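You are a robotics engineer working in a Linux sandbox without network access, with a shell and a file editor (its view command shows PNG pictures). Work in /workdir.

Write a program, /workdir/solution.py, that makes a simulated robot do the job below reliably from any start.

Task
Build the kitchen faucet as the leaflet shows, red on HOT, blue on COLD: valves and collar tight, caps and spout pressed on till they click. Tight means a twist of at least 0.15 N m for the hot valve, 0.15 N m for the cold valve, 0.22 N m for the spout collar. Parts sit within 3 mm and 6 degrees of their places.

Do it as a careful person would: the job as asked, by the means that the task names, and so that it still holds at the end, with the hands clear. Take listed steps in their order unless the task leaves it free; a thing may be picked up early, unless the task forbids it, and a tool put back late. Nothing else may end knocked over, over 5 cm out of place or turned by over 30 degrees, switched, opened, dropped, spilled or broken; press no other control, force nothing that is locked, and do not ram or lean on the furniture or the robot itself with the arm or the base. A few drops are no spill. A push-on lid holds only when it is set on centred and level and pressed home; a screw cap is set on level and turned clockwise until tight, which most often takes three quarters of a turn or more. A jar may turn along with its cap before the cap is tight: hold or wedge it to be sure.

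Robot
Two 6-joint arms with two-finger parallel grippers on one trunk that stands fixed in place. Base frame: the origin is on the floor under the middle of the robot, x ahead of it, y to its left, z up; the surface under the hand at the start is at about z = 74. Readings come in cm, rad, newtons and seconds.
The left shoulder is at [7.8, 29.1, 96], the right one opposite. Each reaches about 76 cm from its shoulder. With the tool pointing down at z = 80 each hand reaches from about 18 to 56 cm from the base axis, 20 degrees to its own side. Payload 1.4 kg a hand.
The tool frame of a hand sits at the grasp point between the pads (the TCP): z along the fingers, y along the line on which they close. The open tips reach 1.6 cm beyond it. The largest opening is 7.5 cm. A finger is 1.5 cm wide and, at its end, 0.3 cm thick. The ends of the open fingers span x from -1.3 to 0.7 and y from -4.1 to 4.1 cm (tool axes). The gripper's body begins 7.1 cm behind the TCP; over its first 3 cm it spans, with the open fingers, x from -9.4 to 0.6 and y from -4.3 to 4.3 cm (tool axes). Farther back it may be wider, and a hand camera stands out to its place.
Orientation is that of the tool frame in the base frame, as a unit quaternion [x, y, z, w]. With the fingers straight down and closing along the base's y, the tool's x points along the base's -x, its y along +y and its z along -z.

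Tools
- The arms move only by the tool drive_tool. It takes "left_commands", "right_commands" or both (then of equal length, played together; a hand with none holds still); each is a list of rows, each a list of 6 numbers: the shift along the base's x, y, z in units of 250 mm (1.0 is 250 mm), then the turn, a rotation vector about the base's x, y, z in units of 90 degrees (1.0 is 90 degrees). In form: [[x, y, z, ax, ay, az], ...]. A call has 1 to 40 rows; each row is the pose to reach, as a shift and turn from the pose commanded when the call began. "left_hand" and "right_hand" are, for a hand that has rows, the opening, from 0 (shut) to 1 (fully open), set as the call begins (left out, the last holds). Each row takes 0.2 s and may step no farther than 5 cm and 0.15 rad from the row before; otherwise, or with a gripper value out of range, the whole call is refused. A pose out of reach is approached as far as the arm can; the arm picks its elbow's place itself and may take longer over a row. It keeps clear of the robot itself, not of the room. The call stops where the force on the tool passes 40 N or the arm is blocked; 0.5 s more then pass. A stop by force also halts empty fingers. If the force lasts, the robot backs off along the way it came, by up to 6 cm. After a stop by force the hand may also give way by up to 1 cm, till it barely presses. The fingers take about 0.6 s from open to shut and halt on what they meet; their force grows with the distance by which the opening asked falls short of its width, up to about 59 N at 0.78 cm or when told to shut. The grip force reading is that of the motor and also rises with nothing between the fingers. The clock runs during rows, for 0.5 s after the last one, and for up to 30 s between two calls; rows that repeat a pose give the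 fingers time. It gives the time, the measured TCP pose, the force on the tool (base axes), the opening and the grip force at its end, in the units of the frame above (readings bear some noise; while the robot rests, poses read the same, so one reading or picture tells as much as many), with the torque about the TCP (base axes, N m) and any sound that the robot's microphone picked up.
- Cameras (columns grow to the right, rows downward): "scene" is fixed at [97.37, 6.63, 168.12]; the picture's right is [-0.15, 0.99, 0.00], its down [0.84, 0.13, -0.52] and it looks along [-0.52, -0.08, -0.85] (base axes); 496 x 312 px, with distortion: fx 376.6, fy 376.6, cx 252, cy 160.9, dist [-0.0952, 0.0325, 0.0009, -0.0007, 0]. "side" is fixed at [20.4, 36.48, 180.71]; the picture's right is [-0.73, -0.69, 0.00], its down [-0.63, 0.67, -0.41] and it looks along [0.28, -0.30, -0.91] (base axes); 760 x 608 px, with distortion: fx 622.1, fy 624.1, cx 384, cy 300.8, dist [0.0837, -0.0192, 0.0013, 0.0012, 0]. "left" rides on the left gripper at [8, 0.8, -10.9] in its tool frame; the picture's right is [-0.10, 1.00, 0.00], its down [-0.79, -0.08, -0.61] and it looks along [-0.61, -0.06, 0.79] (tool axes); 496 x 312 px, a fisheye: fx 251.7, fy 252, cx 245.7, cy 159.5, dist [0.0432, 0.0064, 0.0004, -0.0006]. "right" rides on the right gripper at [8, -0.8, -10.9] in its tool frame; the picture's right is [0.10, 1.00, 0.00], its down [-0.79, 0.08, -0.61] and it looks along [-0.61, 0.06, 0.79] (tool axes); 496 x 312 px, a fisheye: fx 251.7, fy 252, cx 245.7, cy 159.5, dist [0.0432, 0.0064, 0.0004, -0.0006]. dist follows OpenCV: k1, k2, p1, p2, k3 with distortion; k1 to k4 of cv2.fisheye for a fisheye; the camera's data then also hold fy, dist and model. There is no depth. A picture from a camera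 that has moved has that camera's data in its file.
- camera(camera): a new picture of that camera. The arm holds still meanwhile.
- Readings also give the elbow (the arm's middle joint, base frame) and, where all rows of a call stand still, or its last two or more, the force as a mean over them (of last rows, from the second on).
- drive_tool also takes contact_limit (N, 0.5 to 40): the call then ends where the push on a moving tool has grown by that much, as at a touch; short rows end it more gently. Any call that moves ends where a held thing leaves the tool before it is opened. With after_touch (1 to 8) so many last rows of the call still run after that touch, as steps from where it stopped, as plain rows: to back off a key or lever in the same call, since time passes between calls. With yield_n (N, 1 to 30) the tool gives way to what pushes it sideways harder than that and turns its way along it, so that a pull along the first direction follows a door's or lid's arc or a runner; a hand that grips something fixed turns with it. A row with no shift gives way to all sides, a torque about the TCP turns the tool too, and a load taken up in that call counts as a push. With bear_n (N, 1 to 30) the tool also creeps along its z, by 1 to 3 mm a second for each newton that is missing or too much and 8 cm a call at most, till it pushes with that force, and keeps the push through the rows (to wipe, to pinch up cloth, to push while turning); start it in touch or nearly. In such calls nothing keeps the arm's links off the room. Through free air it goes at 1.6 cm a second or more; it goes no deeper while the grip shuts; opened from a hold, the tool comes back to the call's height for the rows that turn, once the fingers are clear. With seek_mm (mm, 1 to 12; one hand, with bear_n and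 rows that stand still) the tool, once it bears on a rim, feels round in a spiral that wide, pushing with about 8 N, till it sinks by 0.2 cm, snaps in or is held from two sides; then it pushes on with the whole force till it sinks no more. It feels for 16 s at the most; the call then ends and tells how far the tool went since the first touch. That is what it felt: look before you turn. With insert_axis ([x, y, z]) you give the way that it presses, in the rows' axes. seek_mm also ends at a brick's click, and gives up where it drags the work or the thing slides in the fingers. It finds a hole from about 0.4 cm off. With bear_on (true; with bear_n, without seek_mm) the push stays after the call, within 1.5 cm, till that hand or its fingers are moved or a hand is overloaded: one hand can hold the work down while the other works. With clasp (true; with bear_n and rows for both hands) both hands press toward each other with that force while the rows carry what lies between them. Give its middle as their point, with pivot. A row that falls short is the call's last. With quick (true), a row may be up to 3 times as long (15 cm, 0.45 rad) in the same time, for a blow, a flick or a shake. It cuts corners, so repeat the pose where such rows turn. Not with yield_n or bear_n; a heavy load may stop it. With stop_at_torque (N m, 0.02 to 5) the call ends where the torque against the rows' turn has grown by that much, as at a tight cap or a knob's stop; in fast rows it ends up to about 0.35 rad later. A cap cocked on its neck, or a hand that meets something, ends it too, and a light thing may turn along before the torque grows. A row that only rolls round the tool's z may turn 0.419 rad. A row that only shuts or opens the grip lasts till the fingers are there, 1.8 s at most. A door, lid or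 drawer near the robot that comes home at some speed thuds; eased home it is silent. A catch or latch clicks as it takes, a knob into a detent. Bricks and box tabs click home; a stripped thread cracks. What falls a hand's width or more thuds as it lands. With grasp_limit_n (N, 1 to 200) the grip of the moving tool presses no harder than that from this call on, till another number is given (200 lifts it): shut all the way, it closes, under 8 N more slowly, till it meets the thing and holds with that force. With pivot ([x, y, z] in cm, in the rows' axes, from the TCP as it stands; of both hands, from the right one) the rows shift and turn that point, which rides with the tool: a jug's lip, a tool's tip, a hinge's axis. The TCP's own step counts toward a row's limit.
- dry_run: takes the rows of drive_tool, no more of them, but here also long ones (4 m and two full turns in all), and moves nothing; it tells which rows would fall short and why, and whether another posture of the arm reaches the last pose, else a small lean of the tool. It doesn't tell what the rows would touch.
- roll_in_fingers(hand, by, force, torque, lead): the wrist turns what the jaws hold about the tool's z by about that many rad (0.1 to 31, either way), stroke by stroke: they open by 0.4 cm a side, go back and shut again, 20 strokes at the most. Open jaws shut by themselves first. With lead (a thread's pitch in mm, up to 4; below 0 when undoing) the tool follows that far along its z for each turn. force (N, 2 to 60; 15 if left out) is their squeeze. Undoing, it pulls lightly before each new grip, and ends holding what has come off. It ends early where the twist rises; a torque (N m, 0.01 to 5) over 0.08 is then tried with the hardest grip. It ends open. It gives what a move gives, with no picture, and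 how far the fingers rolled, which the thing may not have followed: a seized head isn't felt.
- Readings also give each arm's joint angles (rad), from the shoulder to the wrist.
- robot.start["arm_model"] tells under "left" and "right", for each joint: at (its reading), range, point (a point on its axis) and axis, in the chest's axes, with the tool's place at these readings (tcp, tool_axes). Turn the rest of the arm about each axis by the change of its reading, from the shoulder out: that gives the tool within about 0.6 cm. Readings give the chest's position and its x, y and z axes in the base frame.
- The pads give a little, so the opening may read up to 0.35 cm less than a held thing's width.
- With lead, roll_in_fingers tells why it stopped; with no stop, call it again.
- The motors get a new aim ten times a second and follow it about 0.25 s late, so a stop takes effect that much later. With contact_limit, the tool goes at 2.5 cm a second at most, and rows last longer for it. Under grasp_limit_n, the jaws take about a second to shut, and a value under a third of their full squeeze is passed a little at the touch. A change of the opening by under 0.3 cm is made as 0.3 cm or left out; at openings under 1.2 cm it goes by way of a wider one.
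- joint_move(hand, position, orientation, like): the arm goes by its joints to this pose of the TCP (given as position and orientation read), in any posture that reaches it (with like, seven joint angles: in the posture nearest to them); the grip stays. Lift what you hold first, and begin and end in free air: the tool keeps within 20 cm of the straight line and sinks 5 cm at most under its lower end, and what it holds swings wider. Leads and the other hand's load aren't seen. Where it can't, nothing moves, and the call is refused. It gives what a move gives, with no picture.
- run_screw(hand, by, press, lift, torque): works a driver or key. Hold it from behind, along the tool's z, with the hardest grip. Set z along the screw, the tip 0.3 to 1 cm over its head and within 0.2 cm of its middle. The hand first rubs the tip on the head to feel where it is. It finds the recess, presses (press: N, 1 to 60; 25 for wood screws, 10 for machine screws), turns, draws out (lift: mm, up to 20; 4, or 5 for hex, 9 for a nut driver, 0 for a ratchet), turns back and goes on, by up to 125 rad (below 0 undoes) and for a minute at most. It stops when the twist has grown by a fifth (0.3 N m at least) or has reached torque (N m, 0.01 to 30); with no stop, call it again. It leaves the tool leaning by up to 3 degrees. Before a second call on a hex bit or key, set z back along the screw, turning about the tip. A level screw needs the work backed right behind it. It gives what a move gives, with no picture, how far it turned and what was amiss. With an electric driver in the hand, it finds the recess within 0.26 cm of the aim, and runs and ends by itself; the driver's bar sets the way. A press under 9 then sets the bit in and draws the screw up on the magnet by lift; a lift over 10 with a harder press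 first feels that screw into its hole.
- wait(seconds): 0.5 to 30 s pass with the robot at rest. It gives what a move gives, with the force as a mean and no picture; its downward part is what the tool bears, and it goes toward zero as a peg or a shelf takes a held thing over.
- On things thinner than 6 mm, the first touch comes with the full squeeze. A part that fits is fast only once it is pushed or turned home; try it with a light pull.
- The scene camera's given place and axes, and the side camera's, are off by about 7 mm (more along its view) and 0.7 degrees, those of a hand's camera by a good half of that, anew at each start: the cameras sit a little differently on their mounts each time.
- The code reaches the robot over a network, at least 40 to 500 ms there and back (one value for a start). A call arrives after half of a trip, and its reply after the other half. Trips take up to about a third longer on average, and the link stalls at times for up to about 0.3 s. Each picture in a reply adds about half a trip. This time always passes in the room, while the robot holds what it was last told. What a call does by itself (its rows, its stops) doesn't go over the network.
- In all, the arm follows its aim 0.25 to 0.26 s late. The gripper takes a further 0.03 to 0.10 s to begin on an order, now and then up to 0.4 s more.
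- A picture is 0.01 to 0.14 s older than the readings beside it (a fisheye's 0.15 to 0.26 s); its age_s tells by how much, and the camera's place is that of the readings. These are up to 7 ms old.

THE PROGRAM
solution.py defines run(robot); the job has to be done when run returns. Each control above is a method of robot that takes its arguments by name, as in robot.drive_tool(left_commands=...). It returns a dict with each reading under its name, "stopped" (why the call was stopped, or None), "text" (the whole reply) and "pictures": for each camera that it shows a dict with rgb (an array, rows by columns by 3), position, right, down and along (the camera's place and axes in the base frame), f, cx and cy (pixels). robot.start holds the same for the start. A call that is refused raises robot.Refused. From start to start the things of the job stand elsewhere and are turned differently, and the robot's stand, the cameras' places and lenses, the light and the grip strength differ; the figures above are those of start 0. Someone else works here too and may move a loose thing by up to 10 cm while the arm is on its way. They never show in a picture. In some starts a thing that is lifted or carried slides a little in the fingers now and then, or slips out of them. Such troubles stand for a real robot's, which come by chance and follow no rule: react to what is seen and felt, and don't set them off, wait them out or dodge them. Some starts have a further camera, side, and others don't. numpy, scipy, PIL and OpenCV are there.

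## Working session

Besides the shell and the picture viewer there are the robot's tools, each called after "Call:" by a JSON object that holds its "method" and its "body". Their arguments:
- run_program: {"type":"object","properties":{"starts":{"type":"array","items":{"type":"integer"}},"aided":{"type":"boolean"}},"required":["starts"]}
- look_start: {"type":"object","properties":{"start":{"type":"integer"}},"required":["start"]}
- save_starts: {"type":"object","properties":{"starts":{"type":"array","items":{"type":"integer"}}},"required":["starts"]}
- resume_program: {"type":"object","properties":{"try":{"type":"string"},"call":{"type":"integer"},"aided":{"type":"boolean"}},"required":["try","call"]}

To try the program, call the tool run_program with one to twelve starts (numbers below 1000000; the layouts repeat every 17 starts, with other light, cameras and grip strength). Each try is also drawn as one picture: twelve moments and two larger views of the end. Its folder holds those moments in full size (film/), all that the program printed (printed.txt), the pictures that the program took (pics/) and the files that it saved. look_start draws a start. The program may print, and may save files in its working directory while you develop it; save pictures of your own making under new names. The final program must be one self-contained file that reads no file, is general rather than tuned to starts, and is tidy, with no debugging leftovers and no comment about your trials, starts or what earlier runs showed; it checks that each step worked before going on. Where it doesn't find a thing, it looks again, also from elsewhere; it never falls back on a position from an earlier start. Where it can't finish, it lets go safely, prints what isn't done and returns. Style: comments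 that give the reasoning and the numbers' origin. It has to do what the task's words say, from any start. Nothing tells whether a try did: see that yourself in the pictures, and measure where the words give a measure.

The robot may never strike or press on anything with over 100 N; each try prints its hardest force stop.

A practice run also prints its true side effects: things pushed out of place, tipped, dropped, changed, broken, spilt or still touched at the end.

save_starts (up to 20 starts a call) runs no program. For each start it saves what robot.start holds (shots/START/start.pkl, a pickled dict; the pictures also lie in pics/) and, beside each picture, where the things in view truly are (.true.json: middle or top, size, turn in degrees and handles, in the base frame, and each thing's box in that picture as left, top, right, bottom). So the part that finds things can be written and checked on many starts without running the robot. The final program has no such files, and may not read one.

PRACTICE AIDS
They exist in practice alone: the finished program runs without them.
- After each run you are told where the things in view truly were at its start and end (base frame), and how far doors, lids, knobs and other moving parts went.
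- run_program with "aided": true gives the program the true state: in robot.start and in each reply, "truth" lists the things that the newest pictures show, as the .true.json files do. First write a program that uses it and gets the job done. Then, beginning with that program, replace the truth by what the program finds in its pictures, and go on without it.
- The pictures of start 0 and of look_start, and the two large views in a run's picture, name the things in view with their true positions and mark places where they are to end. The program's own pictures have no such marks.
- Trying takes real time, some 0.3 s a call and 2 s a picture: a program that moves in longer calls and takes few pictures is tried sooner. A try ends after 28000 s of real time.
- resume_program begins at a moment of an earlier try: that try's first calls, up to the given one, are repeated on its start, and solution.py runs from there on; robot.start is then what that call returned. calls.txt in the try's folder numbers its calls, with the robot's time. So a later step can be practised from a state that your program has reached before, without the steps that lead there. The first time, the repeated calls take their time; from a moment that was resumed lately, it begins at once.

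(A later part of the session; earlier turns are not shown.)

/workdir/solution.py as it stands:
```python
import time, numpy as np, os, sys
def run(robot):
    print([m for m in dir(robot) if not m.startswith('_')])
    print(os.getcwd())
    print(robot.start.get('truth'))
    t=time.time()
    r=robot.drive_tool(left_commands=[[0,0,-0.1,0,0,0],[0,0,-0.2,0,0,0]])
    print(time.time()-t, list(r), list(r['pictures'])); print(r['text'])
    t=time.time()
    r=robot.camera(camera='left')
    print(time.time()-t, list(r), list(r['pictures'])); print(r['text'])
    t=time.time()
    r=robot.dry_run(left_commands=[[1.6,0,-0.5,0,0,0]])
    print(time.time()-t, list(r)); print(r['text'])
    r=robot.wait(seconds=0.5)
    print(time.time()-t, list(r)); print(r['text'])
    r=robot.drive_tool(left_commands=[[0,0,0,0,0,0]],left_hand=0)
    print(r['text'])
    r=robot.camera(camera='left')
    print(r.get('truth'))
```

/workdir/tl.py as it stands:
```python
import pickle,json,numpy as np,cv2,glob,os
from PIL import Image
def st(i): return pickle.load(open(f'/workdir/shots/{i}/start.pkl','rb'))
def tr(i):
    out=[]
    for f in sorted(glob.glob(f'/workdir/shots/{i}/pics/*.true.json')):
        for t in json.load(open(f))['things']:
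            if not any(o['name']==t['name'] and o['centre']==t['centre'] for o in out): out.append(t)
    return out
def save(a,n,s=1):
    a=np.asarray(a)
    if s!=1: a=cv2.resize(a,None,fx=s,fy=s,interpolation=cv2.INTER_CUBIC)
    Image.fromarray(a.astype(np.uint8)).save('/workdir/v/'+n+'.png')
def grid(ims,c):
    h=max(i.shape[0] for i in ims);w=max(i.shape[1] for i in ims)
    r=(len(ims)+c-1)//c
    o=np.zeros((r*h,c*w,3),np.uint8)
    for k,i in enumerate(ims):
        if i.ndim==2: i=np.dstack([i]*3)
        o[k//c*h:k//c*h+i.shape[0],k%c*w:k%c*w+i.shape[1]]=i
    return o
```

Call:
{"method": "run_program", "body": {"starts": [0], "aided": true}}

```text
start 0: the program ran to its end; ended at 4 s after 6 calls; force stops 0; side effects: none; picture: runs/003_start0/film.png
truly, at the start (base frame, cm): jumper washer middle [47.2, 17.1, 75.4], turned 38.0 degrees; valve shroud middle [60.0, 43.0, 76.6], turned -166.0 degrees; cross handle middle [33.1, -19.2, 74.8], turned -92.0 degrees; jumper washer middle [49.6, 31.9, 75.4], turned 157.0 degrees; valve shroud middle [33.9, 35.2, 76.6], turned 42.0 degrees; cross handle middle [63.7, 2.5, 74.8], turned -162.0 degrees; spout seal middle [54.6, -19.0, 74.2], turned -76.0 degrees; hot valve middle [69.2, 14.2, 75.3], turned 27.0 degrees; hot index cap middle [58.4, -18.9, 74.8], turned 150.0 degrees; cold valve middle [29.1, 17.0, 75.3], turned 100.0 degrees; cold index cap middle [32.6, -4.6, 74.8], turned 77.0 degrees; spout collar middle [40.0, 24.6, 75.7], turned -15.0 degrees; swan neck spout middle [60.7, -36.0, 83.5], turned -78.0 degrees; valve board middle [56.5, 29.0, 75.2], turned -90.0 degrees; spout board middle [59.2, -33.2, 75.6], turned -78.0 degrees
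truly, at the end (base frame, cm): jumper washer middle [47.2, 17.1, 75.4], turned 38.0 degrees; valve shroud middle [60.0, 43.0, 76.6], turned -166.0 degrees; cross handle middle [33.1, -19.2, 74.8], turned -92.0 degrees; jumper washer middle [49.6, 31.9, 75.4], turned 157.0 degrees; valve shroud middle [33.9, 35.2, 76.6], turned 42.0 degrees; cross handle middle [63.7, 2.5, 74.8], turned -162.0 degrees; spout seal middle [54.6, -19.0, 74.2], turned -76.0 degrees; hot valve middle [69.2, 14.2, 75.3], turned 27.0 degrees; hot index cap middle [58.4, -18.9, 74.8], turned 150.0 degrees; cold valve middle [29.1, 17.0, 75.3], turned 100.0 degrees; cold index cap middle [32.6, -4.6, 74.8], turned 77.0 degrees; spout collar middle [40.0, 24.6, 75.7], turned -15.0 degrees; swan neck spout middle [60.7, -36.0, 83.5], turned -78.0 degrees; valve board middle [56.5, 29.0, 75.2], turned -90.0 degrees; spout board middle [59.2, -33.2, 75.6], turned -78.0 degrees
06, 100.44]
right_orientation: [-0.003, 1.0, 0.0, 0.004]
right_force: [0.2, -0.4, 0.0]
right_mean force: [-0.13, 0.1, -0.02]
right_ft_torque: [-0.01, -0.03, -0.02]
right_gripper_width: 7.51
right_grasp_force: 0.0
right_joint angles: [0.506, 0.22, 0.0, 1.482, 1.433, 1.576, 0.503]
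right_elbow: [12.8, -26.21, 121.79]
left joints allow a turn about the tool's z of: [2.618, -1.571]
chest position: [0.0, -0.02, 96.01]
chest axes: [[1.0, 0.0, 0.0], [0.0, 1.0, 0.0], [0.0, 0.0, 1.0]]
[{'name': 'jumper washer', 'centre': [47.2, 17.1, 75.4], 'size': [1.9, 1.9, 2.8], 'yaw': 38.0, 'tilt': 0, 'foot_top_z': [74.0, 76.8]}, {'name': 'valve shroud', 'centre': [60.0, 43.0, 76.6], 'size': [4.2, 4.2, 5.2], 'yaw': -166.0, 'tilt': 0, 'foot_top_z': [74.0, 79.2]}, {'name': 'cross handle', 'centre': [33.1, -19.2, 74.8], 'size': [6.0, 6.0, 1.6], 'yaw': -92.0, 'tilt': 0, 'foot_top_z': [74.0, 75.6]}, {'name': 'jumper washer', 'centre': [49.6, 31.9, 75.4], 'size': [1.9, 1.9, 2.8], 'yaw': 157.0, 'tilt': 0, 'foot_top_z': [74.0, 76.8]}, {'name': 'valve shroud', 'centre': [33.9, 35.2, 76.6], 'size': [4.2, 4.2, 5.2], 'yaw': 42.0, 'tilt': 0, 'foot_top_z': [74.0, 79.2]}, {'name': 'cross handle', 'centre': [63.7, 2.5, 74.8], 'size': [6.0, 6.0, 1.6], 'yaw': -162.0, 'tilt': 0, 'foot_top_z': [74.0, 75.6]}, {'name': 'spout seal', 'centre': [54.6, -19.0, 74.2], 'size': [3.4, 3.4, 0.5], 'yaw': -76.0, 'tilt': 0, 'foot_top_z': [74.0, 74.5]}, {'name': 'hot valve', 'centre': [69.2, 14.2, 75.3], 'size': [2.6, 3.0, 6.7], 'yaw': 27.0, 'tilt': 90, 'foot_top_z': [74.0, 76.6]}, {'name': 'hot index cap', 'centre': [58.4, -18.9, 74.8], 'size': [2.0, 2.0, 1.5], 'yaw': 150.0, 'tilt': 0, 'foot_top_z': [74.0, 75.5]}, {'name': 'cold valve', 'centre': [29.1, 17.0, 75.3], 'size': [2.6, 3.0, 6.7], 'yaw': 100.0, 'tilt': 90, 'foot_top_z': [74.0, 76.6]}, {'name': 'cold index cap', 'centre': [32.6, -4.6, 74.8], 'size': [2.0, 2.0, 1.5], 'yaw': 77.0, 'tilt': 0, 'foot_top_z': [74.0, 75.5]}, {'name': 'spout collar', 'centre': [40.0, 24.6, 75.7], 'size': [3.4, 3.4, 4.8], 'yaw': -15.0, 'tilt': 90, 'foot_top_z': [74.0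, 77.4]}, {'name': 'swan neck spout', 'centre': [60.7, -36.0, 83.5], 'size': [2.2, 13.2, 17.1], 'yaw': -78.0, 'tilt': 1, 'foot_top_z': [74.8, 92.2]}, {'name': 'valve board', 'centre': [56.5, 29.0, 75.2], 'size': [14.0, 8.0, 2.4], 'yaw': -90.0, 'tilt': 0, 'foot_top_z': [74.0, 76.4]}, {'name': 'spout board', 'centre': [59.2, -33.2, 75.6], 'size': [15.0, 20.0, 3.2], 'yaw': -78.0, 'tilt': 0, 'foot_top_z': [74.0, 77.2]}]
```

```bash
cd /workdir; ls -R runs | head -60; cut -c1-600 runs/003_start0/printed.txt; cat runs/003_start0/calls.txt
```

```text
runs:
002_start4
003_start0

runs/002_start4:
pics

runs/002_start4/pics:
000_left.json
000_left.png
000_right.json
000_right.png
000_scene.json
000_scene.png
000_side.json
000_side.png

runs/003_start0:
calls.txt
film
film.png
pics
printed.txt
solution.py

runs/003_start0/film:
00_0s.png
01_0s.png
02_0s.png
03_0s.png
04_0s.png
05_0s.png
06_4s.png
07_4s.png
08_4s.png
09_4s.png
10_4s.png
11_4s.png

runs/003_start0/pics:
000_left.json
000_left.png
000_right.json
000_right.png
000_scene.json
000_scene.png
000_side.json
000_side.png
002_left.json
002_left.png
006_left.json
006_left.png
['Refused', 'start']
/workdir/runs/003_start0
[{'name': 'jumper washer', 'centre': [47.2, 17.1, 75.4], 'size': [1.9, 1.9, 2.8], 'yaw': 38.0, 'tilt': 0, 'foot_top_z': [74.0, 76.8]}, {'name': 'valve shroud', 'centre': [60.0, 43.0, 76.6], 'size': [4.2, 4.2, 5.2], 'yaw': -166.0, 'tilt': 0, 'foot_top_z': [74.0, 79.2]}, {'name': 'cross handle', 'centre': [33.1, -19.2, 74.8], 'size': [6.0, 6.0, 1.6], 'yaw': -92.0, 'tilt': 0, 'foot_top_z': [74.0, 75.6]}, {'name': 'jumper washer', 'centre': [49.6, 31.9, 75.4], 'size': [1.9, 1.9, 2.8], 'yaw': 157.0, 'tilt': 0, 'foot_top_z': [74.0, 76.8]}, {'name': 'valve shroud', 'centre': [33.9, 35.2, 76.6], 'size
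0.8886473178863525 ['stopped', 'text', 'clock', 'left_position', 'left_orientation', 'left_force', 'left_ft_torque', 'left_gripper_width', 'left_grasp_force', 'left_joint angles', 'left_elbow', 'right_position', 'right_orientation', 'right_force', 'right_ft_torque', 'right_gripper_width', 'right_grasp_force', 'right_joint angles', 'right_elbow', "left joints allow a turn about the tool's z of", 'chest position', 'chest axes', 'truth', 'pictures'] []
clock: 1.0
left_position: [29.24, 15.98, 95.51]
left_orientation: [0.002, 1.0, -0.003, 0.0]
left_force: [0.3, 0.3, 0.5]
left_ft_torque: [0.0, 0.04, -0.01]
left_gripper_width: 7.51
left_grasp_force: 0.1
left_joint angles: [0.466, 0.147, 0.0, 1.768, 1.223, 1.564, 0.463]
left_elbow: [11.21, 27.39, 122.09]
right_position: [30.51, -14.06, 100.44]
right_orientation: [-0.003, 1.0, 0.0, 0.004]
right_force: [0.7, 0.6, -0.5]
right_ft_torque: [-0.03, 0.0, 0.03]
right_gripper_width: 7.51
right_grasp_force: 0.1
right_joint angles: [0.506, 0.22, 0.0, 1.482, 1.433, 1.576, 0.503]
right_elbow: [12.8, -26.21, 121.79]
left joints allow a turn about the tool's z of: [2.618, -1.571]
chest position: [0.0, -0.02, 96.01]
chest axes: [[1.0, 0.0, 0.0], [0.0, 1.0, 0.0], [0.0, 0.0, 1.0]]
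1.0628235340118408 ['stopped', 'text', 'taken', 'truth', 'pictures'] ['left']
taken
0.38486433029174805 ['stopped', 'text', 'left hand would fall short', 'truth', 'pictures']
left hand would fall short: row 1 (row 1: joint 4 at its end (1 is at the shoulder); short by 19.9 cm and 0.0 rad; no clear posture reaches the last pose from here)
1.4905736446380615 ['stopped', 'text', 'clock', 'left_position', 'left_orientation', 'left_force', 'left_mean force', 'left_ft_torque', 'left_gripper_width', 'left_grasp_force', 'left_joint angles', 'left_elbow', 'right_position', 'right_orientation', 'right_force', 'right_mean force', 'right_ft_torque', 'right_gripper_width', 'right_grasp_force', 'right_joint angles', 'right_elbow', 'chest position', 'chest axes', 'truth', 'pictures']
clock: 2.5
left_position: [29.23, 15.99, 95.51]
left_orientation: [0.002, 1.0, -0.003, 0.0]
left_force: [-0.9, -0.6, 0.1]
left_mean force: [0.0, 0.08, 0.33]
left_ft_torque: [-0.03, 0.01, 0.01]
left_gripper_width: 7.51
left_grasp_force: 0.0
left_joint angles: [0.466, 0.147, 0.0, 1.768, 1.225, 1.564, 0.463]
left_elbow: [11.21, 27.39, 122.09]
right_position: [30.51, -14.06, 100.44]
right_orientation: [-0.003, 1.0, 0.0, 0.004]
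right_force: [0.0, 1.0, -0.2]
right_mean force: [0.17, 0.2, -0.03]
right_ft_torque: [0.04, -0.02, 0.01]
right_gripper_width: 7.51
right_grasp_force: 0.1
right_joint angles: [0.506, 0.22, 0.0, 1.482, 1.433, 1.576, 0.503]
right_elbow: [12.8, -26.21, 121.79]
chest position: [0.0, -0.02, 96.01]
chest axes: [[1.0, 0.0, 0.0], [0.0, 1.0, 0.0], [0.0, 0.0, 1.0]]
clock: 3.8
left_position: [29.22, 15.95, 95.43]
left_orientation: [0.002, 1.0, -0.003, -0.002]
left_force: [-0.1, -0.1, 0.6]
left_mean force: [-0.49, 0.38, 0.39]
left_ft_torque: [0.0, 0.04, -0.02]
left_gripper_width: 0.0
left_grasp_force: 39.3
left_joint angles: [0.468, 0.148, 0.0, 1.768, 1.225, 1.564, 0.464]
left_elbow: [11.3, 27.3, 122.11]
right_position: [30.51, -14.06, 100.44]
right_orientation: [-0.003, 1.0, 0.0, 0.004]
right_force: [0.2, -0.4, 0.0]
right_mean force: [-0.13, 0.1, -0.02]
right_ft_torque: [-0.01, -0.03, -0.02]
right_gripper_width: 7.51
right_grasp_force: 0.0
right_joint angles: [0.506, 0.22, 0.0, 1.482, 1.433, 1.576, 0.503]
right_elbow: [12.8, -26.21, 121.79]
left joints allow a turn about the tool's z of: [2.618, -1.571]
chest position: [0.0, -0.02, 96.01]
chest axes: [[1.0, 0.0, 0.0], [0.0, 1.0, 0.0], [0.0, 0.0, 1.0]]
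[{'name': 'jumper washer', 'centre': [47.2, 17.1, 75.4], 'size': [1.9, 1.9, 2.8], 'yaw': 38.0, 'tilt': 0, 'foot_top_z': [74.0, 76.8]}, {'name': 'valve shroud', 'centre': [60.0, 43.0, 76.6], 'size': [4.2, 4.2, 5.2], 'yaw': -166.0, 'tilt': 0, 'foot_top_z': [74.0, 79.2]}, {'name': 'cross handle', 'centre': [33.1, -19.2, 74.8], 'size': [6.0, 6.0, 1.6], 'yaw': -92.0, 'tilt': 0, 'foot_top_z': [74.0, 75.6]}, {'name': 'jumper washer', 'centre': [49.6, 31.9, 75.4], 'size': [1.9, 1.9, 2.8], 'yaw': 157.0, 'tilt': 0, 'foot_top_z': [74.0, 76.8]}, {'name': 'valve shroud', 'centre': [33.9, 35.2, 76.6], 'size
1 1.0 s drive_tool
2 1.2 s camera
3 1.4 s dry_run
4 2.5 s wait
5 3.8 s drive_tool
6 4.0 s camera
```

View /workdir/runs/003_start0/film.png

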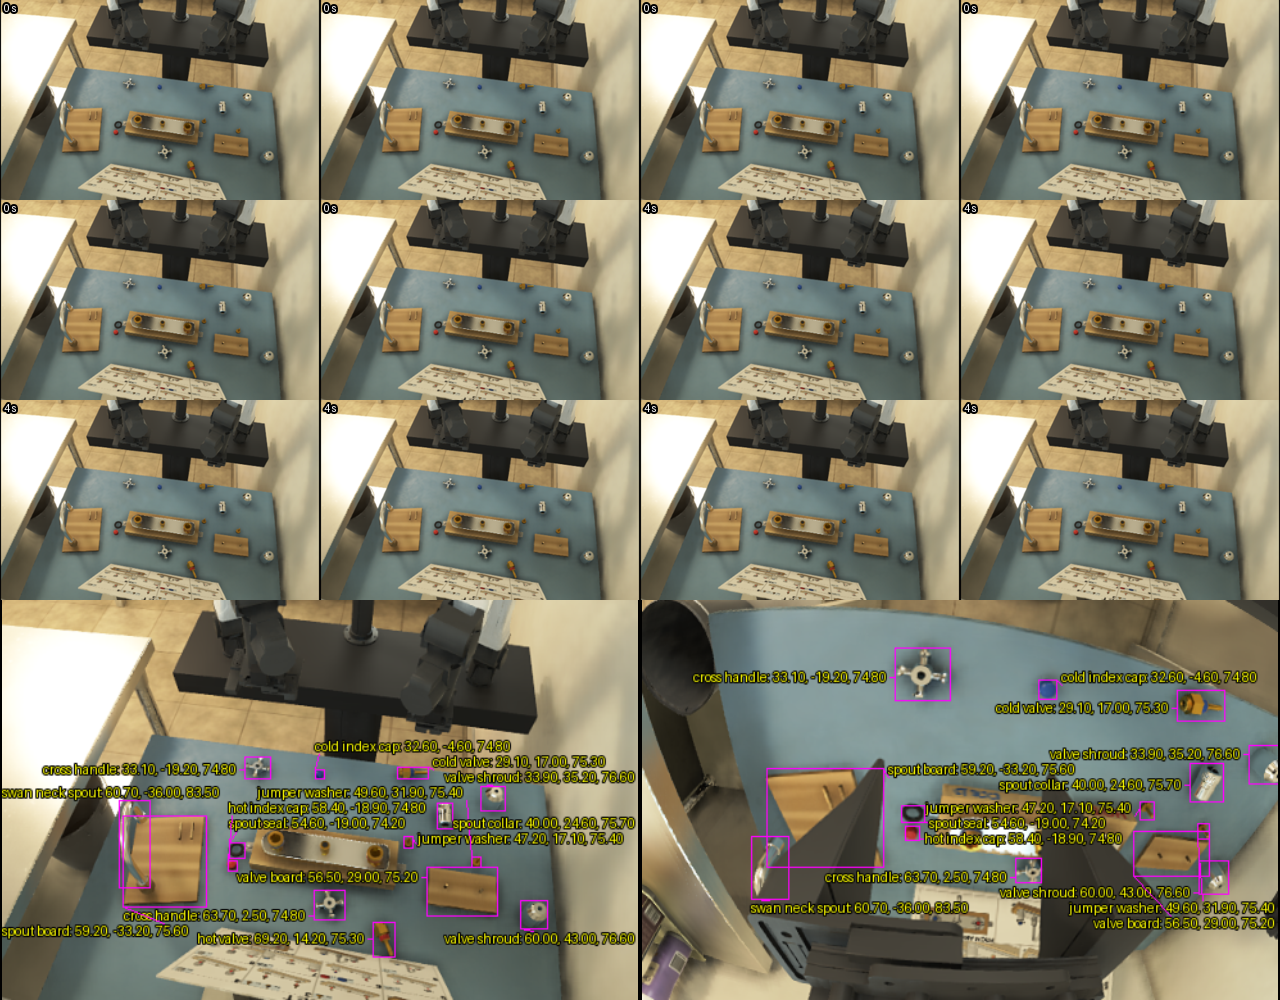

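View /workdir/runs/002_start4/pics/000_side.png

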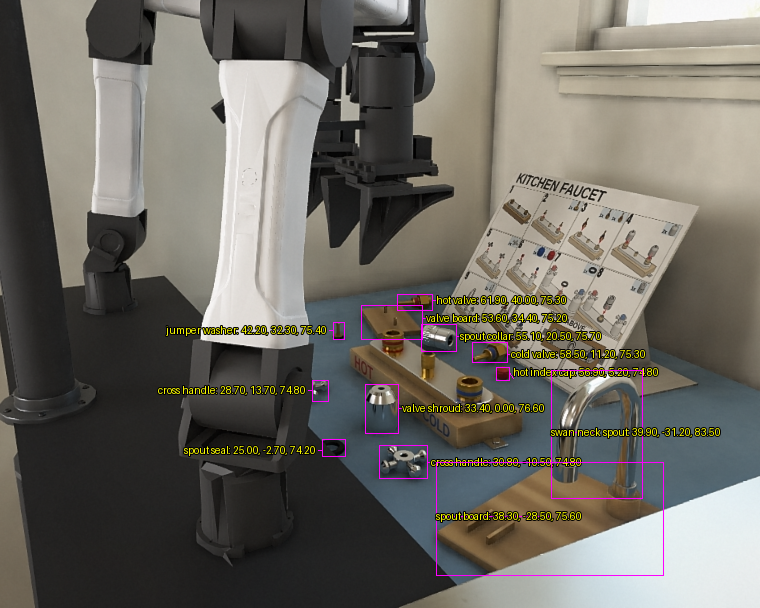

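```bash
cd /workdir
python3 -c "
from tl import *
for i in (0,1,16):
  m=st(i)['arm_model']
  from scipy.spatial.transform import Rotation as R
  for h in m:
    a=m[h]; q0=np.array(a['at']); qz=np.array([0,0,0,np.pi/2,np.pi/2,np.pi/2,0])
    T=np.eye(4); pts=[];axs=[]
    for p,ax,d in zip(a['point'],a['axis'],qz-q0):
        p=np.array(p);ax=np.array(ax)
        pts.append(T[:3,:3]@p+T[:3,3]);axs.append(T[:3,:3]@ax)
        M=np.eye(4);M[:3,:3]=R.from_rotvec(ax*d).as_matrix();M[:3,3]=p-M[:3,:3]@p;T=T@M
    print(h);print(np.round(np.c_[pts,axs],3));print(np.round(T[:3,:3]@a['tcp']+T[:3,3],3),np.round(np.array(a['tool_axes'])@T[:3,:3].T,3).tolist())
"

```

```text
left
[[ 6.    30.    -4.09   0.     0.    -1.   ]
 [ 8.004 29.999 -0.    -0.     1.     0.   ]
 [ 8.004 29.999 -0.     0.     0.     0.   ]
 [ 7.997 29.997 26.402 -0.     1.    -0.   ]
 [32.501 30.003 32.402 -0.     1.    -0.   ]
 [36.451 29.997 24.999  1.     0.    -0.   ]
 [32.499 29.999 21.472  0.    -0.     1.   ]]
[28.095 30.006  8.373] [[-1.0, -0.0, 0.0], [-0.0, 1.0, 0.0], [-0.0, 0.0, -1.0]]
right
[[  6.    -30.     -4.09    0.      0.      1.   ]
 [  8.001 -30.002   0.      0.      1.      0.   ]
 [  8.001 -30.002   0.      0.      0.      0.   ]
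 [  7.995 -29.998  26.395   0.      1.     -0.   ]
 [ 32.496 -29.998  32.398   0.      1.     -0.   ]
 [ 36.447 -30.002  25.     -1.      0.     -0.   ]
 [ 32.5   -30.003  21.468   0.      0.     -1.   ]]
[ 28.1   -30.002   8.374] [[-1.0, 0.0, -0.0], [0.0, 1.0, 0.0], [0.0, 0.0, -1.0]]
left
[[ 6.    30.    -4.09   0.     0.    -1.   ]
 [ 8.    29.996  0.     0.     1.     0.   ]
 [ 8.    29.996  0.     0.     0.     0.   ]
 [ 7.997 29.996 26.401  0.     1.     0.   ]
 [32.5   29.993 32.405  0.     1.    -0.   ]
 [36.453 29.999 25.     1.    -0.     0.   ]
 [32.503 29.997 21.475 -0.    -0.     1.   ]]
[28.1   30.003  8.369] [[-1.0, 0.0, -0.0], [-0.0, 1.0, 0.0], [0.0, 0.0, -1.0]]
right
[[  6.    -30.     -4.09    0.      0.      1.   ]
 [  7.998 -29.996   0.      0.      1.      0.   ]
 [  7.998 -29.996   0.      0.      0.      0.   ]
 [  8.003 -29.999  26.398   0.      1.     -0.   ]
 [ 32.504 -29.996  32.396   0.      1.      0.   ]
 [ 36.451 -30.006  24.995  -1.      0.      0.   ]
 [ 32.505 -29.997  21.465   0.      0.     -1.   ]]
[ 28.104 -30.002   8.372] [[-1.0, 0.0, -0.0], [0.0, 1.0, 0.0], [0.0, 0.0, -1.0]]
left
[[ 6.    30.    -4.09   0.     0.    -1.   ]
 [ 8.    30.003  0.     0.     1.     0.   ]
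 [ 8.    30.003  0.     0.     0.     0.   ]
 [ 8.007 29.995 26.401  0.     1.    -0.   ]
 [32.503 29.996 32.396  0.     1.    -0.   ]
 [36.45  29.995 24.999  1.    -0.    -0.   ]
 [32.498 29.997 21.466  0.     0.     1.   ]]
[28.101 29.996  8.372] [[-1.0, -0.0, 0.0], [0.0, 1.0, -0.0], [-0.0, -0.0, -1.0]]
right
[[  6.    -30.     -4.09    0.      0.      1.   ]
 [  8.    -30.      0.      0.      1.      0.   ]
 [  8.    -30.      0.      0.      0.      0.   ]
 [  8.001 -30.     26.397   0.      1.      0.   ]
 [ 32.496 -29.999  32.401   0.      1.      0.   ]
 [ 36.447 -29.998  24.999  -1.      0.     -0.   ]
 [ 32.494 -30.001  21.471   0.     -0.     -1.   ]]
[ 28.095 -29.999   8.367] [[-1.0, -0.0, -0.0], [-0.0, 1.0, -0.0], [0.0, -0.0, -1.0]]
```

```bash
cd /workdir; mkdir -p dev; cat > dev/base.py <<'E'
import math, time, pickle, os
import numpy as np, cv2
from scipy.spatial.transform import Rotation as Rot
from scipy.optimize import least_squares
np.set_printoptions(precision=2,suppress=True,linewidth=160)
TABLE=74.0
UP=np.array([0,0,1.0])
SIDE={'left':1.0,'right':-1.0}
LIM=np.array([[-2.583,3.019],[-1.536,2.059],[0.035,3.054],[-1.536,1.536],[0.035,3.107],[-2.059,2.059]])
def unit(v):
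    v=np.asarray(v,float); return v/np.linalg.norm(v)
def rot(axis,a): return Rot.from_rotvec(unit(axis)*a).as_matrix()
def rotz(a): return rot([0,0,1],a)
def rvec(R): return Rot.from_matrix(R).as_rotvec()
def rmat(v): return Rot.from_rotvec(v).as_matrix()
DOWN=np.diag([-1.0,1,-1])
FORE=math.hypot(24.5,6.0); FOREA=math.atan2(6.0,24.5)
def fk(hand,q):
    s=SIDE[hand]
    R=rotz(-s*q[0]); p=np.array([6,30*s,96.0])+R@[2,0,0]
    R=R@rot([0,1,0],q[1]); p=p+R@[0,0,26.4]
    R=R@rot([0,1,0],q[2]-np.pi/2); p=p+R@[24.5,0,6]
    R=R@rot([0,1,0],q[3]-np.pi/2); p=p+R@[0,0,-7.4]
    R=R@rot([s,0,0],q[4]-np.pi/2)@rot([0,0,s],q[5])@DOWN
    return p+R@[4.4,0,16.63],R
def ik(hand,p,R):
    """joint angles, and the stretch left in the arm (cm)"""
    s=SIDE[hand]
    w=np.asarray(p)-R@[4.4,0,16.63]-[6,30*s,96.0]
    az=math.atan2(w[1],w[0]); Rl=rotz(-az)@R@DOWN
    u=Rl[:,2]
    b=-math.asin(np.clip(u[1],-1,1)); pitch=math.atan2(u[0],u[2])
    Rr=(rot([0,1,0],pitch)@rot([1,0,0],b)).T@Rl
    roll=math.atan2(Rr[1,0],Rr[0,0])
    r=math.hypot(w[0],w[1])-2+7.4*math.sin(pitch); h=w[2]+7.4*math.cos(pitch)
    d=math.hypot(r,h)
    c=np.clip((d*d-26.4**2-FORE**2)/(2*26.4*FORE),-1,1); e=math.acos(c)
    q2=math.atan2(r,h)-math.atan2(FORE*math.sin(e),26.4+FORE*c)
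    q3=e+FOREA
    q4=pitch-q2-(q3-np.pi/2)+np.pi/2
    return np.array([-s*az,q2,q3,q4,s*b+np.pi/2,s*roll]),26.4+FORE-d
def margin(hand,p,R):
    q,left=ik(hand,p,R)
    return min(np.min(q-LIM[:,0]),np.min(LIM[:,1]-q)),left
def tool(az,tilt=0.0,roll=0.0):
    """fingers down, camera on the side opposite to az, leaning toward az by tilt, rolled about z"""
    return rotz(az)@rot([0,1,0],-tilt)@rotz(roll)@DOWN
def pose(r,h): return np.array(r[h+'_position'],float),Rot.from_quat(r[h+'_orientation']).as_matrix()
def joints(r,h): return np.delete(np.array(r[h+'_joint angles']),2)
class Cam:
    def __init__(s,d):
        s.p=np.array(d['position'],float); M=np.array([d['right'],d['down'],d['along']],float).T
        u,_,vt=np.linalg.svd(M); s.R=u@vt
        s.fx=d['f']; s.fy=d.get('fy',d['f']); s.cx=d['cx']; s.cy=d['cy']
        s.k=np.array(d.get('dist',[0]*5),float); s.fish=d.get('model')=='fisheye'; s.rgb=d.get('rgb')
    def proj(s,P):
        X=(np.asarray(P,float)-s.p)@s.R; x,y,z=X[...,0],X[...,1],X[...,2]; k=s.k
        if s.fish:
            r=np.hypot(x,y)+1e-12; t=np.arctan2(r,z); t2=t*t
            m=t*(1+t2*(k[0]+t2*(k[1]+t2*(k[2]+t2*k[3]))))/r; u,v=x*m,y*m
        else:
            x,y=x/z,y/z; r2=x*x+y*y; m=1+r2*(k[0]+r2*(k[1]+r2*k[4]))
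            u=x*m+2*k[2]*x*y+k[3]*(r2+2*x*x); v=y*m+k[2]*(r2+2*y*y)+2*k[3]*x*y
        return np.stack([s.cx+s.fx*u,s.cy+s.fy*v],-1)
    def ray(s,uv):
        uv=np.asarray(uv,float); u=(uv[...,0]-s.cx)/s.fx; v=(uv[...,1]-s.cy)/s.fy; k=s.k
        if s.fish:
            d=np.hypot(u,v)+1e-12; t=d.copy()
            for _ in range(8):
                t2=t*t; t=d/(1+t2*(k[0]+t2*(k[1]+t2*(k[2]+t2*k[3]))))
            X=np.stack([u/d*np.sin(t),v/d*np.sin(t),np.cos(t)],-1)
        else:
            x,y=u.copy(),v.copy()
            for _ in range(10):
                r2=x*x+y*y; m=1+r2*(k[0]+r2*(k[1]+r2*k[4]))
                x,y=(u-2*k[2]*x*y-k[3]*(r2+2*x*x))/m,(v-k[2]*(r2+2*y*y)-2*k[3]*x*y)/m
            X=np.stack([x,y,np.ones_like(x)],-1); X/=np.linalg.norm(X,axis=-1,keepdims=True)
        return X@s.R.T
    def plane(s,uv,z):
        d=s.ray(uv); return s.p+d*((z-s.p[2])/d[...,2])[...,None]
class Bot:
    def __init__(s,robot):
        s.robot=robot; s.r=robot.start; s.cmd={h:pose(s.r,h) for h in SIDE}; s.n=0; s.log=[]; s.truth=s.r.get('truth')
    def call(s,name,**k):
        r=getattr(s.robot,name)(**k); s.n+=1
        if 'clock' in r: s.r=r
        if r.get('truth'): s.truth=r['truth']
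        return r
    def pose(s,h): return pose(s.r,h)
    def move(s,h,p=None,R=None,grip=None,step=3.0,turn=0.12,hold=0,**k):
        p0,R0=s.cmd[h]; p=p0 if p is None else np.asarray(p,float); R=R0 if R is None else R
        d=p-p0; w=rvec(R@R0.T)
        n=max(1,math.ceil(np.linalg.norm(d)/step),math.ceil(np.linalg.norm(w)/turn))
        if n+hold>40:
            s.move(h,p0+d/2,rmat(w/2)@R0,grip,step,turn,**k); 
            return s.move(h,p,R,grip,step,turn,hold,**k)
        rows=[list(map(float,np.r_[d*t/25,w*t/(np.pi/2)])) for t in list(np.arange(1,n+1)/n)+[1]*hold]
        k[h+'_commands']=rows
        if grip is not None: k[h+'_hand']=float(np.clip(grip/7.5,0,1))
        r=s.call('drive_tool',**k)
        s.cmd[h]=(p,R) if not r['stopped'] else s.pose(h)
        return r
    def show(s,h,tag=''):
        p,R=s.pose(h); r=s.r
        print(f'[{s.n}] {tag} t={r["clock"]}',h,'p',p,'err',p-s.cmd[h][0],'rerr',np.degrees(rvec(R@s.cmd[h][1].T)),'F',r[h+'_force'],'T',r[h+'_ft_torque'],'w',r[h+'_gripper_width'],r[h+'_grasp_force'],r['stopped'] or '',r.get('sound',''))
    def snap(s,cam,tag=''):
        r=s.call('camera',camera=cam); d=r['pictures'][cam]
        rec=dict(cam=cam,tag=tag,n=s.n,pic=d,r={k:v for k,v in s.r.items() if k not in('pictures','text')},truth=r.get('truth'))
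        pickle.dump(rec,open(f'snap{s.n:04d}_{cam}.pkl','wb'))
        return Cam(d)
E
cat > dev/e1.py <<'E'
def run(robot):
    b=Bot(robot)
    for h in SIDE:
        p,R=b.pose(h); print(p,fk(h,joints(b.r,h))[0],ik(h,p,R),joints(b.r,h))
    b.move('right',[28,-30,100],tool(0.1)); b.show('right')
    h='left'
    for (x,y,z,az,tilt,roll) in [(45,12,95,-.4,0,0),(45,12,95,-.4,.3,0),(48,9,90,-.4,0,0),(48,10,86,-.4,.2,0),(52,10,86,-.4,.3,0),(48,3,88,-.5,.3,0),(50,5,98,-.4,.6,0),(58,8,105,-.1,.9,0),(40,25,90,0,0,0),(40,25,82,0,0,0),(33,20,82,0,0,0),(34,34,84,0,0,0),(40,25,90,0,0,1),(40,25,90,0,0,-1),(40,25,90,0,.5,0),(35,25,90,0,-.3,0),(52,30,84,0,0.1,0),(47,18,84,-.3,0,0)]:
        R=tool(az,tilt,roll)
        print(margin(h,[x,y,z],R))
        b.move(h,[x,y,z],R,hold=2); b.show(h); b.snap(h)
    b.move('left',[28,30,100],tool(-0.1)); b.show('left')
    h='right'
    for (x,y,z,az,tilt,roll) in [(45,-12,95,.4,0,0),(48,-12,86,.4,0.1,0),(54,-18,82,.3,.2,0),(34,-18,82,.3,0,0),(33,-6,82,.3,0,0),(45,-22,97,0,0,0),(50,-30,97,0,.5,0)]:
        R=tool(az,tilt,roll)
        print(margin(h,[x,y,z],R))
        b.move(h,[x,y,z],R,hold=2); b.show(h); b.snap(h)
    b.snap('scene');b.snap('side')
E
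cat dev/base.py dev/e1.py > solution.py
```

```text
(no output)
```

Call:
{"method": "run_program", "body": {"starts": [0], "aided": true}}

```text
start 0: the program ran to its end; ended at 66 s after 54 calls; force stops 0; side effects: none; picture: runs/004_start0/film.png
truly, at the start (base frame, cm): jumper washer middle [47.2, 17.1, 75.4], turned 38.0 degrees; valve shroud middle [60.0, 43.0, 76.6], turned -166.0 degrees; cross handle middle [33.1, -19.2, 74.8], turned -92.0 degrees; jumper washer middle [49.6, 31.9, 75.4], turned 157.0 degrees; valve shroud middle [33.9, 35.2, 76.6], turned 42.0 degrees; cross handle middle [63.7, 2.5, 74.8], turned -162.0 degrees; spout seal middle [54.6, -19.0, 74.2], turned -76.0 degrees; hot valve middle [69.2, 14.2, 75.3], turned 27.0 degrees; hot index cap middle [58.4, -18.9, 74.8], turned 150.0 degrees; cold valve middle [29.1, 17.0, 75.3], turned 100.0 degrees; cold index cap middle [32.6, -4.6, 74.8], turned 77.0 degrees; spout collar middle [40.0, 24.6, 75.7], turned -15.0 degrees; swan neck spout middle [60.7, -36.0, 83.5], turned -78.0 degrees; valve board middle [56.5, 29.0, 75.2], turned -90.0 degrees; spout board middle [59.2, -33.2, 75.6], turned -78.0 degrees
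truly, at the end (base frame, cm): jumper washer middle [47.2, 17.1, 75.4], turned 38.0 degrees; valve shroud middle [60.0, 43.0, 76.6], turned -166.0 degrees; cross handle middle [33.1, -19.2, 74.8], turned -92.0 degrees; jumper washer middle [46.5, 39.6, 75.4], turned 180.0 degrees; valve shroud middle [33.9, 35.2, 76.6], turned 42.0 degrees; cross handle middle [63.7, 2.5, 74.8], turned -162.0 degrees; spout seal middle [54.6, -19.0, 74.2], turned -76.0 degrees; hot valve middle [69.2, 14.2, 75.3], turned 27.0 degrees; hot index cap middle [58.4, -18.9, 74.8], turned 150.0 degrees; cold valve middle [29.1, 17.0, 75.3], turned 100.0 degrees; cold index cap middle [32.6, -4.6, 74.8], turned 77.0 degrees; spout collar middle [40.0, 24.6, 75.7], turned -15.0 degrees; swan neck spout middle [60.7, -36.0, 83.5], turned -78.0 degrees; spout board middle [59.2, -33.2, 75.6], turned -78.0 degrees; valve board middle [56.5, 29.0, 75.2], turned -90.0 degrees
04), 11.89354306482533)
[28]  t=34.2 left p [38.97 25.33 90.08] err [-1.03  0.33  0.08] rerr [-0.3   0.16  1.6 ] F [1.0, -0.1, -1.0] T [0.01, -0.01, 0.01] w 7.51 0.1  
(np.float64(0.9206060118127071), 21.437986916101444)
[30]  t=37.5 left p [38.91 25.28 90.18] err [-1.09  0.28  0.18] rerr [-0.95 -0.17  0.94] F [1.4, -0.2, -0.2] T [-0.04, 0.04, 0.01] w 7.51 0.1  
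(np.float64(0.170755789632822), 9.95435254606835)
[32]  t=40.1 left p [33.97 25.35 90.22] err [-1.03  0.35  0.22] rerr [ 0.58 -0.98  1.53] F [-2.4, 0.3, -0.8] T [0.02, 0.0, 0.0] w 7.51 0.1  
(np.float64(0.44966625724146203), 4.015451420901883)
[34]  t=42.8 left p [50.95 30.11 84.13] err [-1.05  0.11  0.13] rerr [-0.29 -0.46  1.25] F [-2.3, -0.8, 0.6] T [-0.05, -0.03, 0.07] w 7.51 0.1  
(np.float64(0.3961808111722631), 4.928225563818515)
[36]  t=45.1 left p [46.07 18.29 84.07] err [-0.93  0.29  0.07] rerr [-0.31 -0.53  1.32] F [1.5, -0.4, -0.1] T [-0.01, -0.02, -0.02] w 7.51 0.0  
[38]  t=48.0 left p [ 26.97  30.24 100.12] err [-1.03  0.24  0.12] rerr [ 0.19 -0.7   1.37] F [0.1, -0.4, 0.1] T [0.04, -0.06, 0.0] w 7.51 0.1  
(np.float64(-0.08868065979496298), 0.7601839447772392)
[39]  t=50.5 right p [ 44.07 -13.18  95.3 ] err [-0.93 -1.18  0.3 ] rerr [ 0.36 -0.63 -1.24] F [-2.5, -1.3, -0.7] T [0.01, 0.02, 0.0] w 7.51 0.1  
(np.float64(0.39373746829352907), 3.749356280490808)
[41]  t=52.5 right p [ 47.   -13.09  86.21] err [-1.   -1.09  0.21] rerr [ 0.4  -0.38 -1.55] F [-0.3, -0.5, 0.2] T [-0.05, 0.02, -0.02] w 7.51 0.0  
(np.float64(0.5642925252452501), 3.465867732436486)
[43]  t=54.6 right p [ 52.83 -19.2   82.22] err [-1.17 -1.2   0.22] rerr [ 0.    0.1  -1.24] F [-1.0, -1.0, 0.5] T [-0.03, 0.02, -0.02] w 7.51 0.2  
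(np.float64(0.7778986756805402), 17.28458877327376)
[45]  t=57.3 right p [ 32.83 -19.01  82.05] err [-1.17 -1.01  0.05] rerr [ 0.    0.   -0.86] F [2.5, 1.0, -1.2] T [-0.01, 0.05, -0.02] w 7.51 0.0  
(np.float64(0.6683600805810826), 12.156590973883304)
[47]  t=59.6 right p [31.89 -6.92 82.17] err [-1.11 -0.92  0.17] rerr [ 0.5  -0.27 -0.75] F [-1.3, -0.8, 0.3] T [0.04, 0.0, 0.0] w 7.51 0.0  
(np.float64(-0.003191427914269962), 2.6185251075116227)
[49]  t=62.9 right p [ 43.95 -23.07  97.08] err [-1.05 -1.07  0.08] rerr [-0.11 -0.8  -1.15] F [-2.1, 0.0, -0.3] T [0.01, -0.03, -0.02] w 7.51 0.1  
(np.float64(0.72819957986973), 9.614224560491344)
[51]  t=65.2 right p [ 48.81 -31.08  97.02] err [-1.19 -1.08  0.02] rerr [ 0.23  0.27 -1.36] F [2.0, -0.3, 0.5] T [-0.04, 0.01, -0.01] w 7.51 0.1
```

```bash
cd /workdir; cut -c1-220 runs/004_start0/printed.txt | head -34; cat >> tl.py <<'E'
import sys; sys.path.insert(0,'/workdir/dev')
def snaps(run):
    d=glob.glob(f'/workdir/runs/{run}*')[0]
    return [pickle.load(open(f,'rb')) for f in sorted(glob.glob(d+'/snap*.pkl'))]
def lab(im,t):
    im=np.ascontiguousarray(im).copy(); cv2.putText(im,str(t),(3,14),0,0.5,(255,255,0),1); return im
E
python3 -c "
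from tl import *
S=snaps('004')
save(grid([lab(s['pic']['rgb'],s['n']) for s in S[:12]],3),'g1')
save(grid([lab(s['pic']['rgb'],s['n']) for s in S[12:24]],3),'g2')
"
```

```text
[ 29.31  15.97 100.42] [ 29.29  15.97 100.38] (array([0.47, 0.15, 1.57, 1.42, 1.57, 0.46]), 10.997180341655245) [0.47 0.15 1.57 1.42 1.56 0.46]
[ 30.5  -14.05 100.44] [ 30.47 -14.05 100.44] (array([0.51, 0.22, 1.48, 1.43, 1.57, 0.5 ]), 9.618745866075834) [0.51 0.22 1.48 1.43 1.58 0.5 ]
[1]  t=1.8 right p [ 28.13 -30.06 100.06] err [ 0.13 -0.06  0.06] rerr [-0.23 -0.01 -0.23] F [0.7, 0.0, 1.5] T [-0.02, 0.01, 0.02] w 7.51 0.0  
(np.float64(-0.08868065979496298), 0.7601839447772392)
[2]  t=3.7 left p [43.94 12.34 95.21] err [-1.06  0.34  0.21] rerr [-0.47 -0.61  1.71] F [-3.3, 1.0, -0.8] T [-0.01, -0.01, 0.05] w 7.51 0.1  
(np.float64(0.49781921150226416), 7.023051078346796)
[4]  t=5.6 left p [43.82 12.31 95.05] err [-1.18  0.31  0.05] rerr [-0.43  0.17  1.27] F [1.5, -0.7, 0.7] T [-0.02, -0.02, 0.0] w 7.51 0.0  
(np.float64(-0.14491328679917315), -0.9158210491648404)
[6]  t=7.5 left p [46.9   9.42 90.08] err [-1.1   0.42  0.08] rerr [-0.36 -1.21  1.13] F [-2.7, 1.6, -0.4] T [0.0, -0.02, -0.02] w 7.51 0.2  
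(np.float64(0.5556279401862181), 5.2650608917534925)
[8]  t=9.2 left p [46.94 10.32 85.82] err [-1.06  0.32 -0.18] rerr [-0.49  0.23  1.67] F [-0.3, -0.9, -0.7] T [0.0, 0.01, 0.0] w 7.51 0.0  
(np.float64(0.6147551566708256), 4.169661875621507)
[10]  t=10.9 left p [50.94 10.3  86.15] err [-1.06  0.3   0.15] rerr [-0.43 -0.29  1.41] F [-0.9, 0.8, -0.8] T [-0.04, -0.01, 0.02] w 7.51 0.1  
(np.float64(0.5504803081822034), 3.740099635032145)
[12]  t=12.8 left p [46.89  3.22 87.91] err [-1.11  0.22 -0.09] rerr [-0.63  0.05  1.05] F [1.9, -0.9, -0.1] T [0.01, 0.02, -0.02] w 7.51 0.1  
(np.float64(0.7343122760127647), 5.876795509725788)
[14]  t=14.9 left p [48.84  5.46 97.93] err [-1.16  0.46 -0.07] rerr [-0.65  0.48  0.71] F [0.8, -0.1, 0.5] T [-0.01, -0.02, -0.02] w 7.51 0.0  
(np.float64(0.8522162438761636), 3.7855651158402637)
[16]  t=17.0 left p [ 56.79   8.18 105.05] err [-1.21  0.18  0.05] rerr [-0.85 -0.14  0.36] F [-1.0, 1.4, -1.5] T [0.03, -0.01, 0.0] w 7.51 0.1  
(np.float64(0.4226415855568748), 10.712576475766483)
[18]  t=20.3 left p [39.06 25.42 90.4 ] err [-0.94  0.42  0.4 ] rerr [ 0.11 -0.92  1.49] F [-0.3, 0.7, -0.2] T [0.0, -0.01, 0.01] w 7.51 0.1  
(np.float64(0.7014044317073627), 13.55479256212844)
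[20]  t=22.2 left p [38.83 25.47 82.4 ] err [-1.17  0.47  0.4 ] rerr [ 0.11 -0.57  1.38] F [-0.1, -0.7, 0.0] T [0.0, 0.0, -0.03] w 7.51 0.1  
(np.float64(0.8092727514546061), 19.085630369354995)
[22]  t=24.1 left p [31.82 20.43 82.27] err [-1.18  0.43  0.27] rerr [ 0.   -0.23  1.03] F [1.5, -0.9, -0.1] T [-0.01, 0.03, 0.02] w 7.51 0.0  
(np.float64(0.7383854205887751), 18.701405777501925)
[24]  t=26.4 left p [32.83 34.46 84.18] err [-1.17  0.46  0.18] rerr [ 0.23 -0.46  1.38] F [-0.2, 0.6, -0.8] T [0.0, -0.01, 0.01] w 7.51 0.2  
(np.float64(0.4619793035521391), 12.784934042051802)
[26]  t=29.5 left p [39.05 25.5  90.16] err [-0.95  0.5   0.16] rerr [ 0.17 -0.56  0.86] F [-1.4, 0.5, -0.4] T [0.0, 0.0, 0.0] w 7.51 0.0  
(np.float64(0.44602446241236304), 11.89354306482533)
[28]  t=34.2 left p [38.97 25.33 90.08] err [-1.03  0.33  0.08] rerr [-0.3   0.16  1.6 ] F [1.0, -0.1, -1.0] T [0.01, -0.01, 0.01] w 7.51 0.1  
(np.float64(0.9206060118127071), 21.437986916101444)
[30]  t=37.5 left p [38.91 25.28 90.18] err [-1.09  0.28  0.18] rerr [-0.95 -0.17  0.94] F [1.4, -0.2, -0.2] T [-0.04, 0.04, 0.01] w 7.51 0.1  
(np.float64(0.170755789632822), 9.95435254606835)
```

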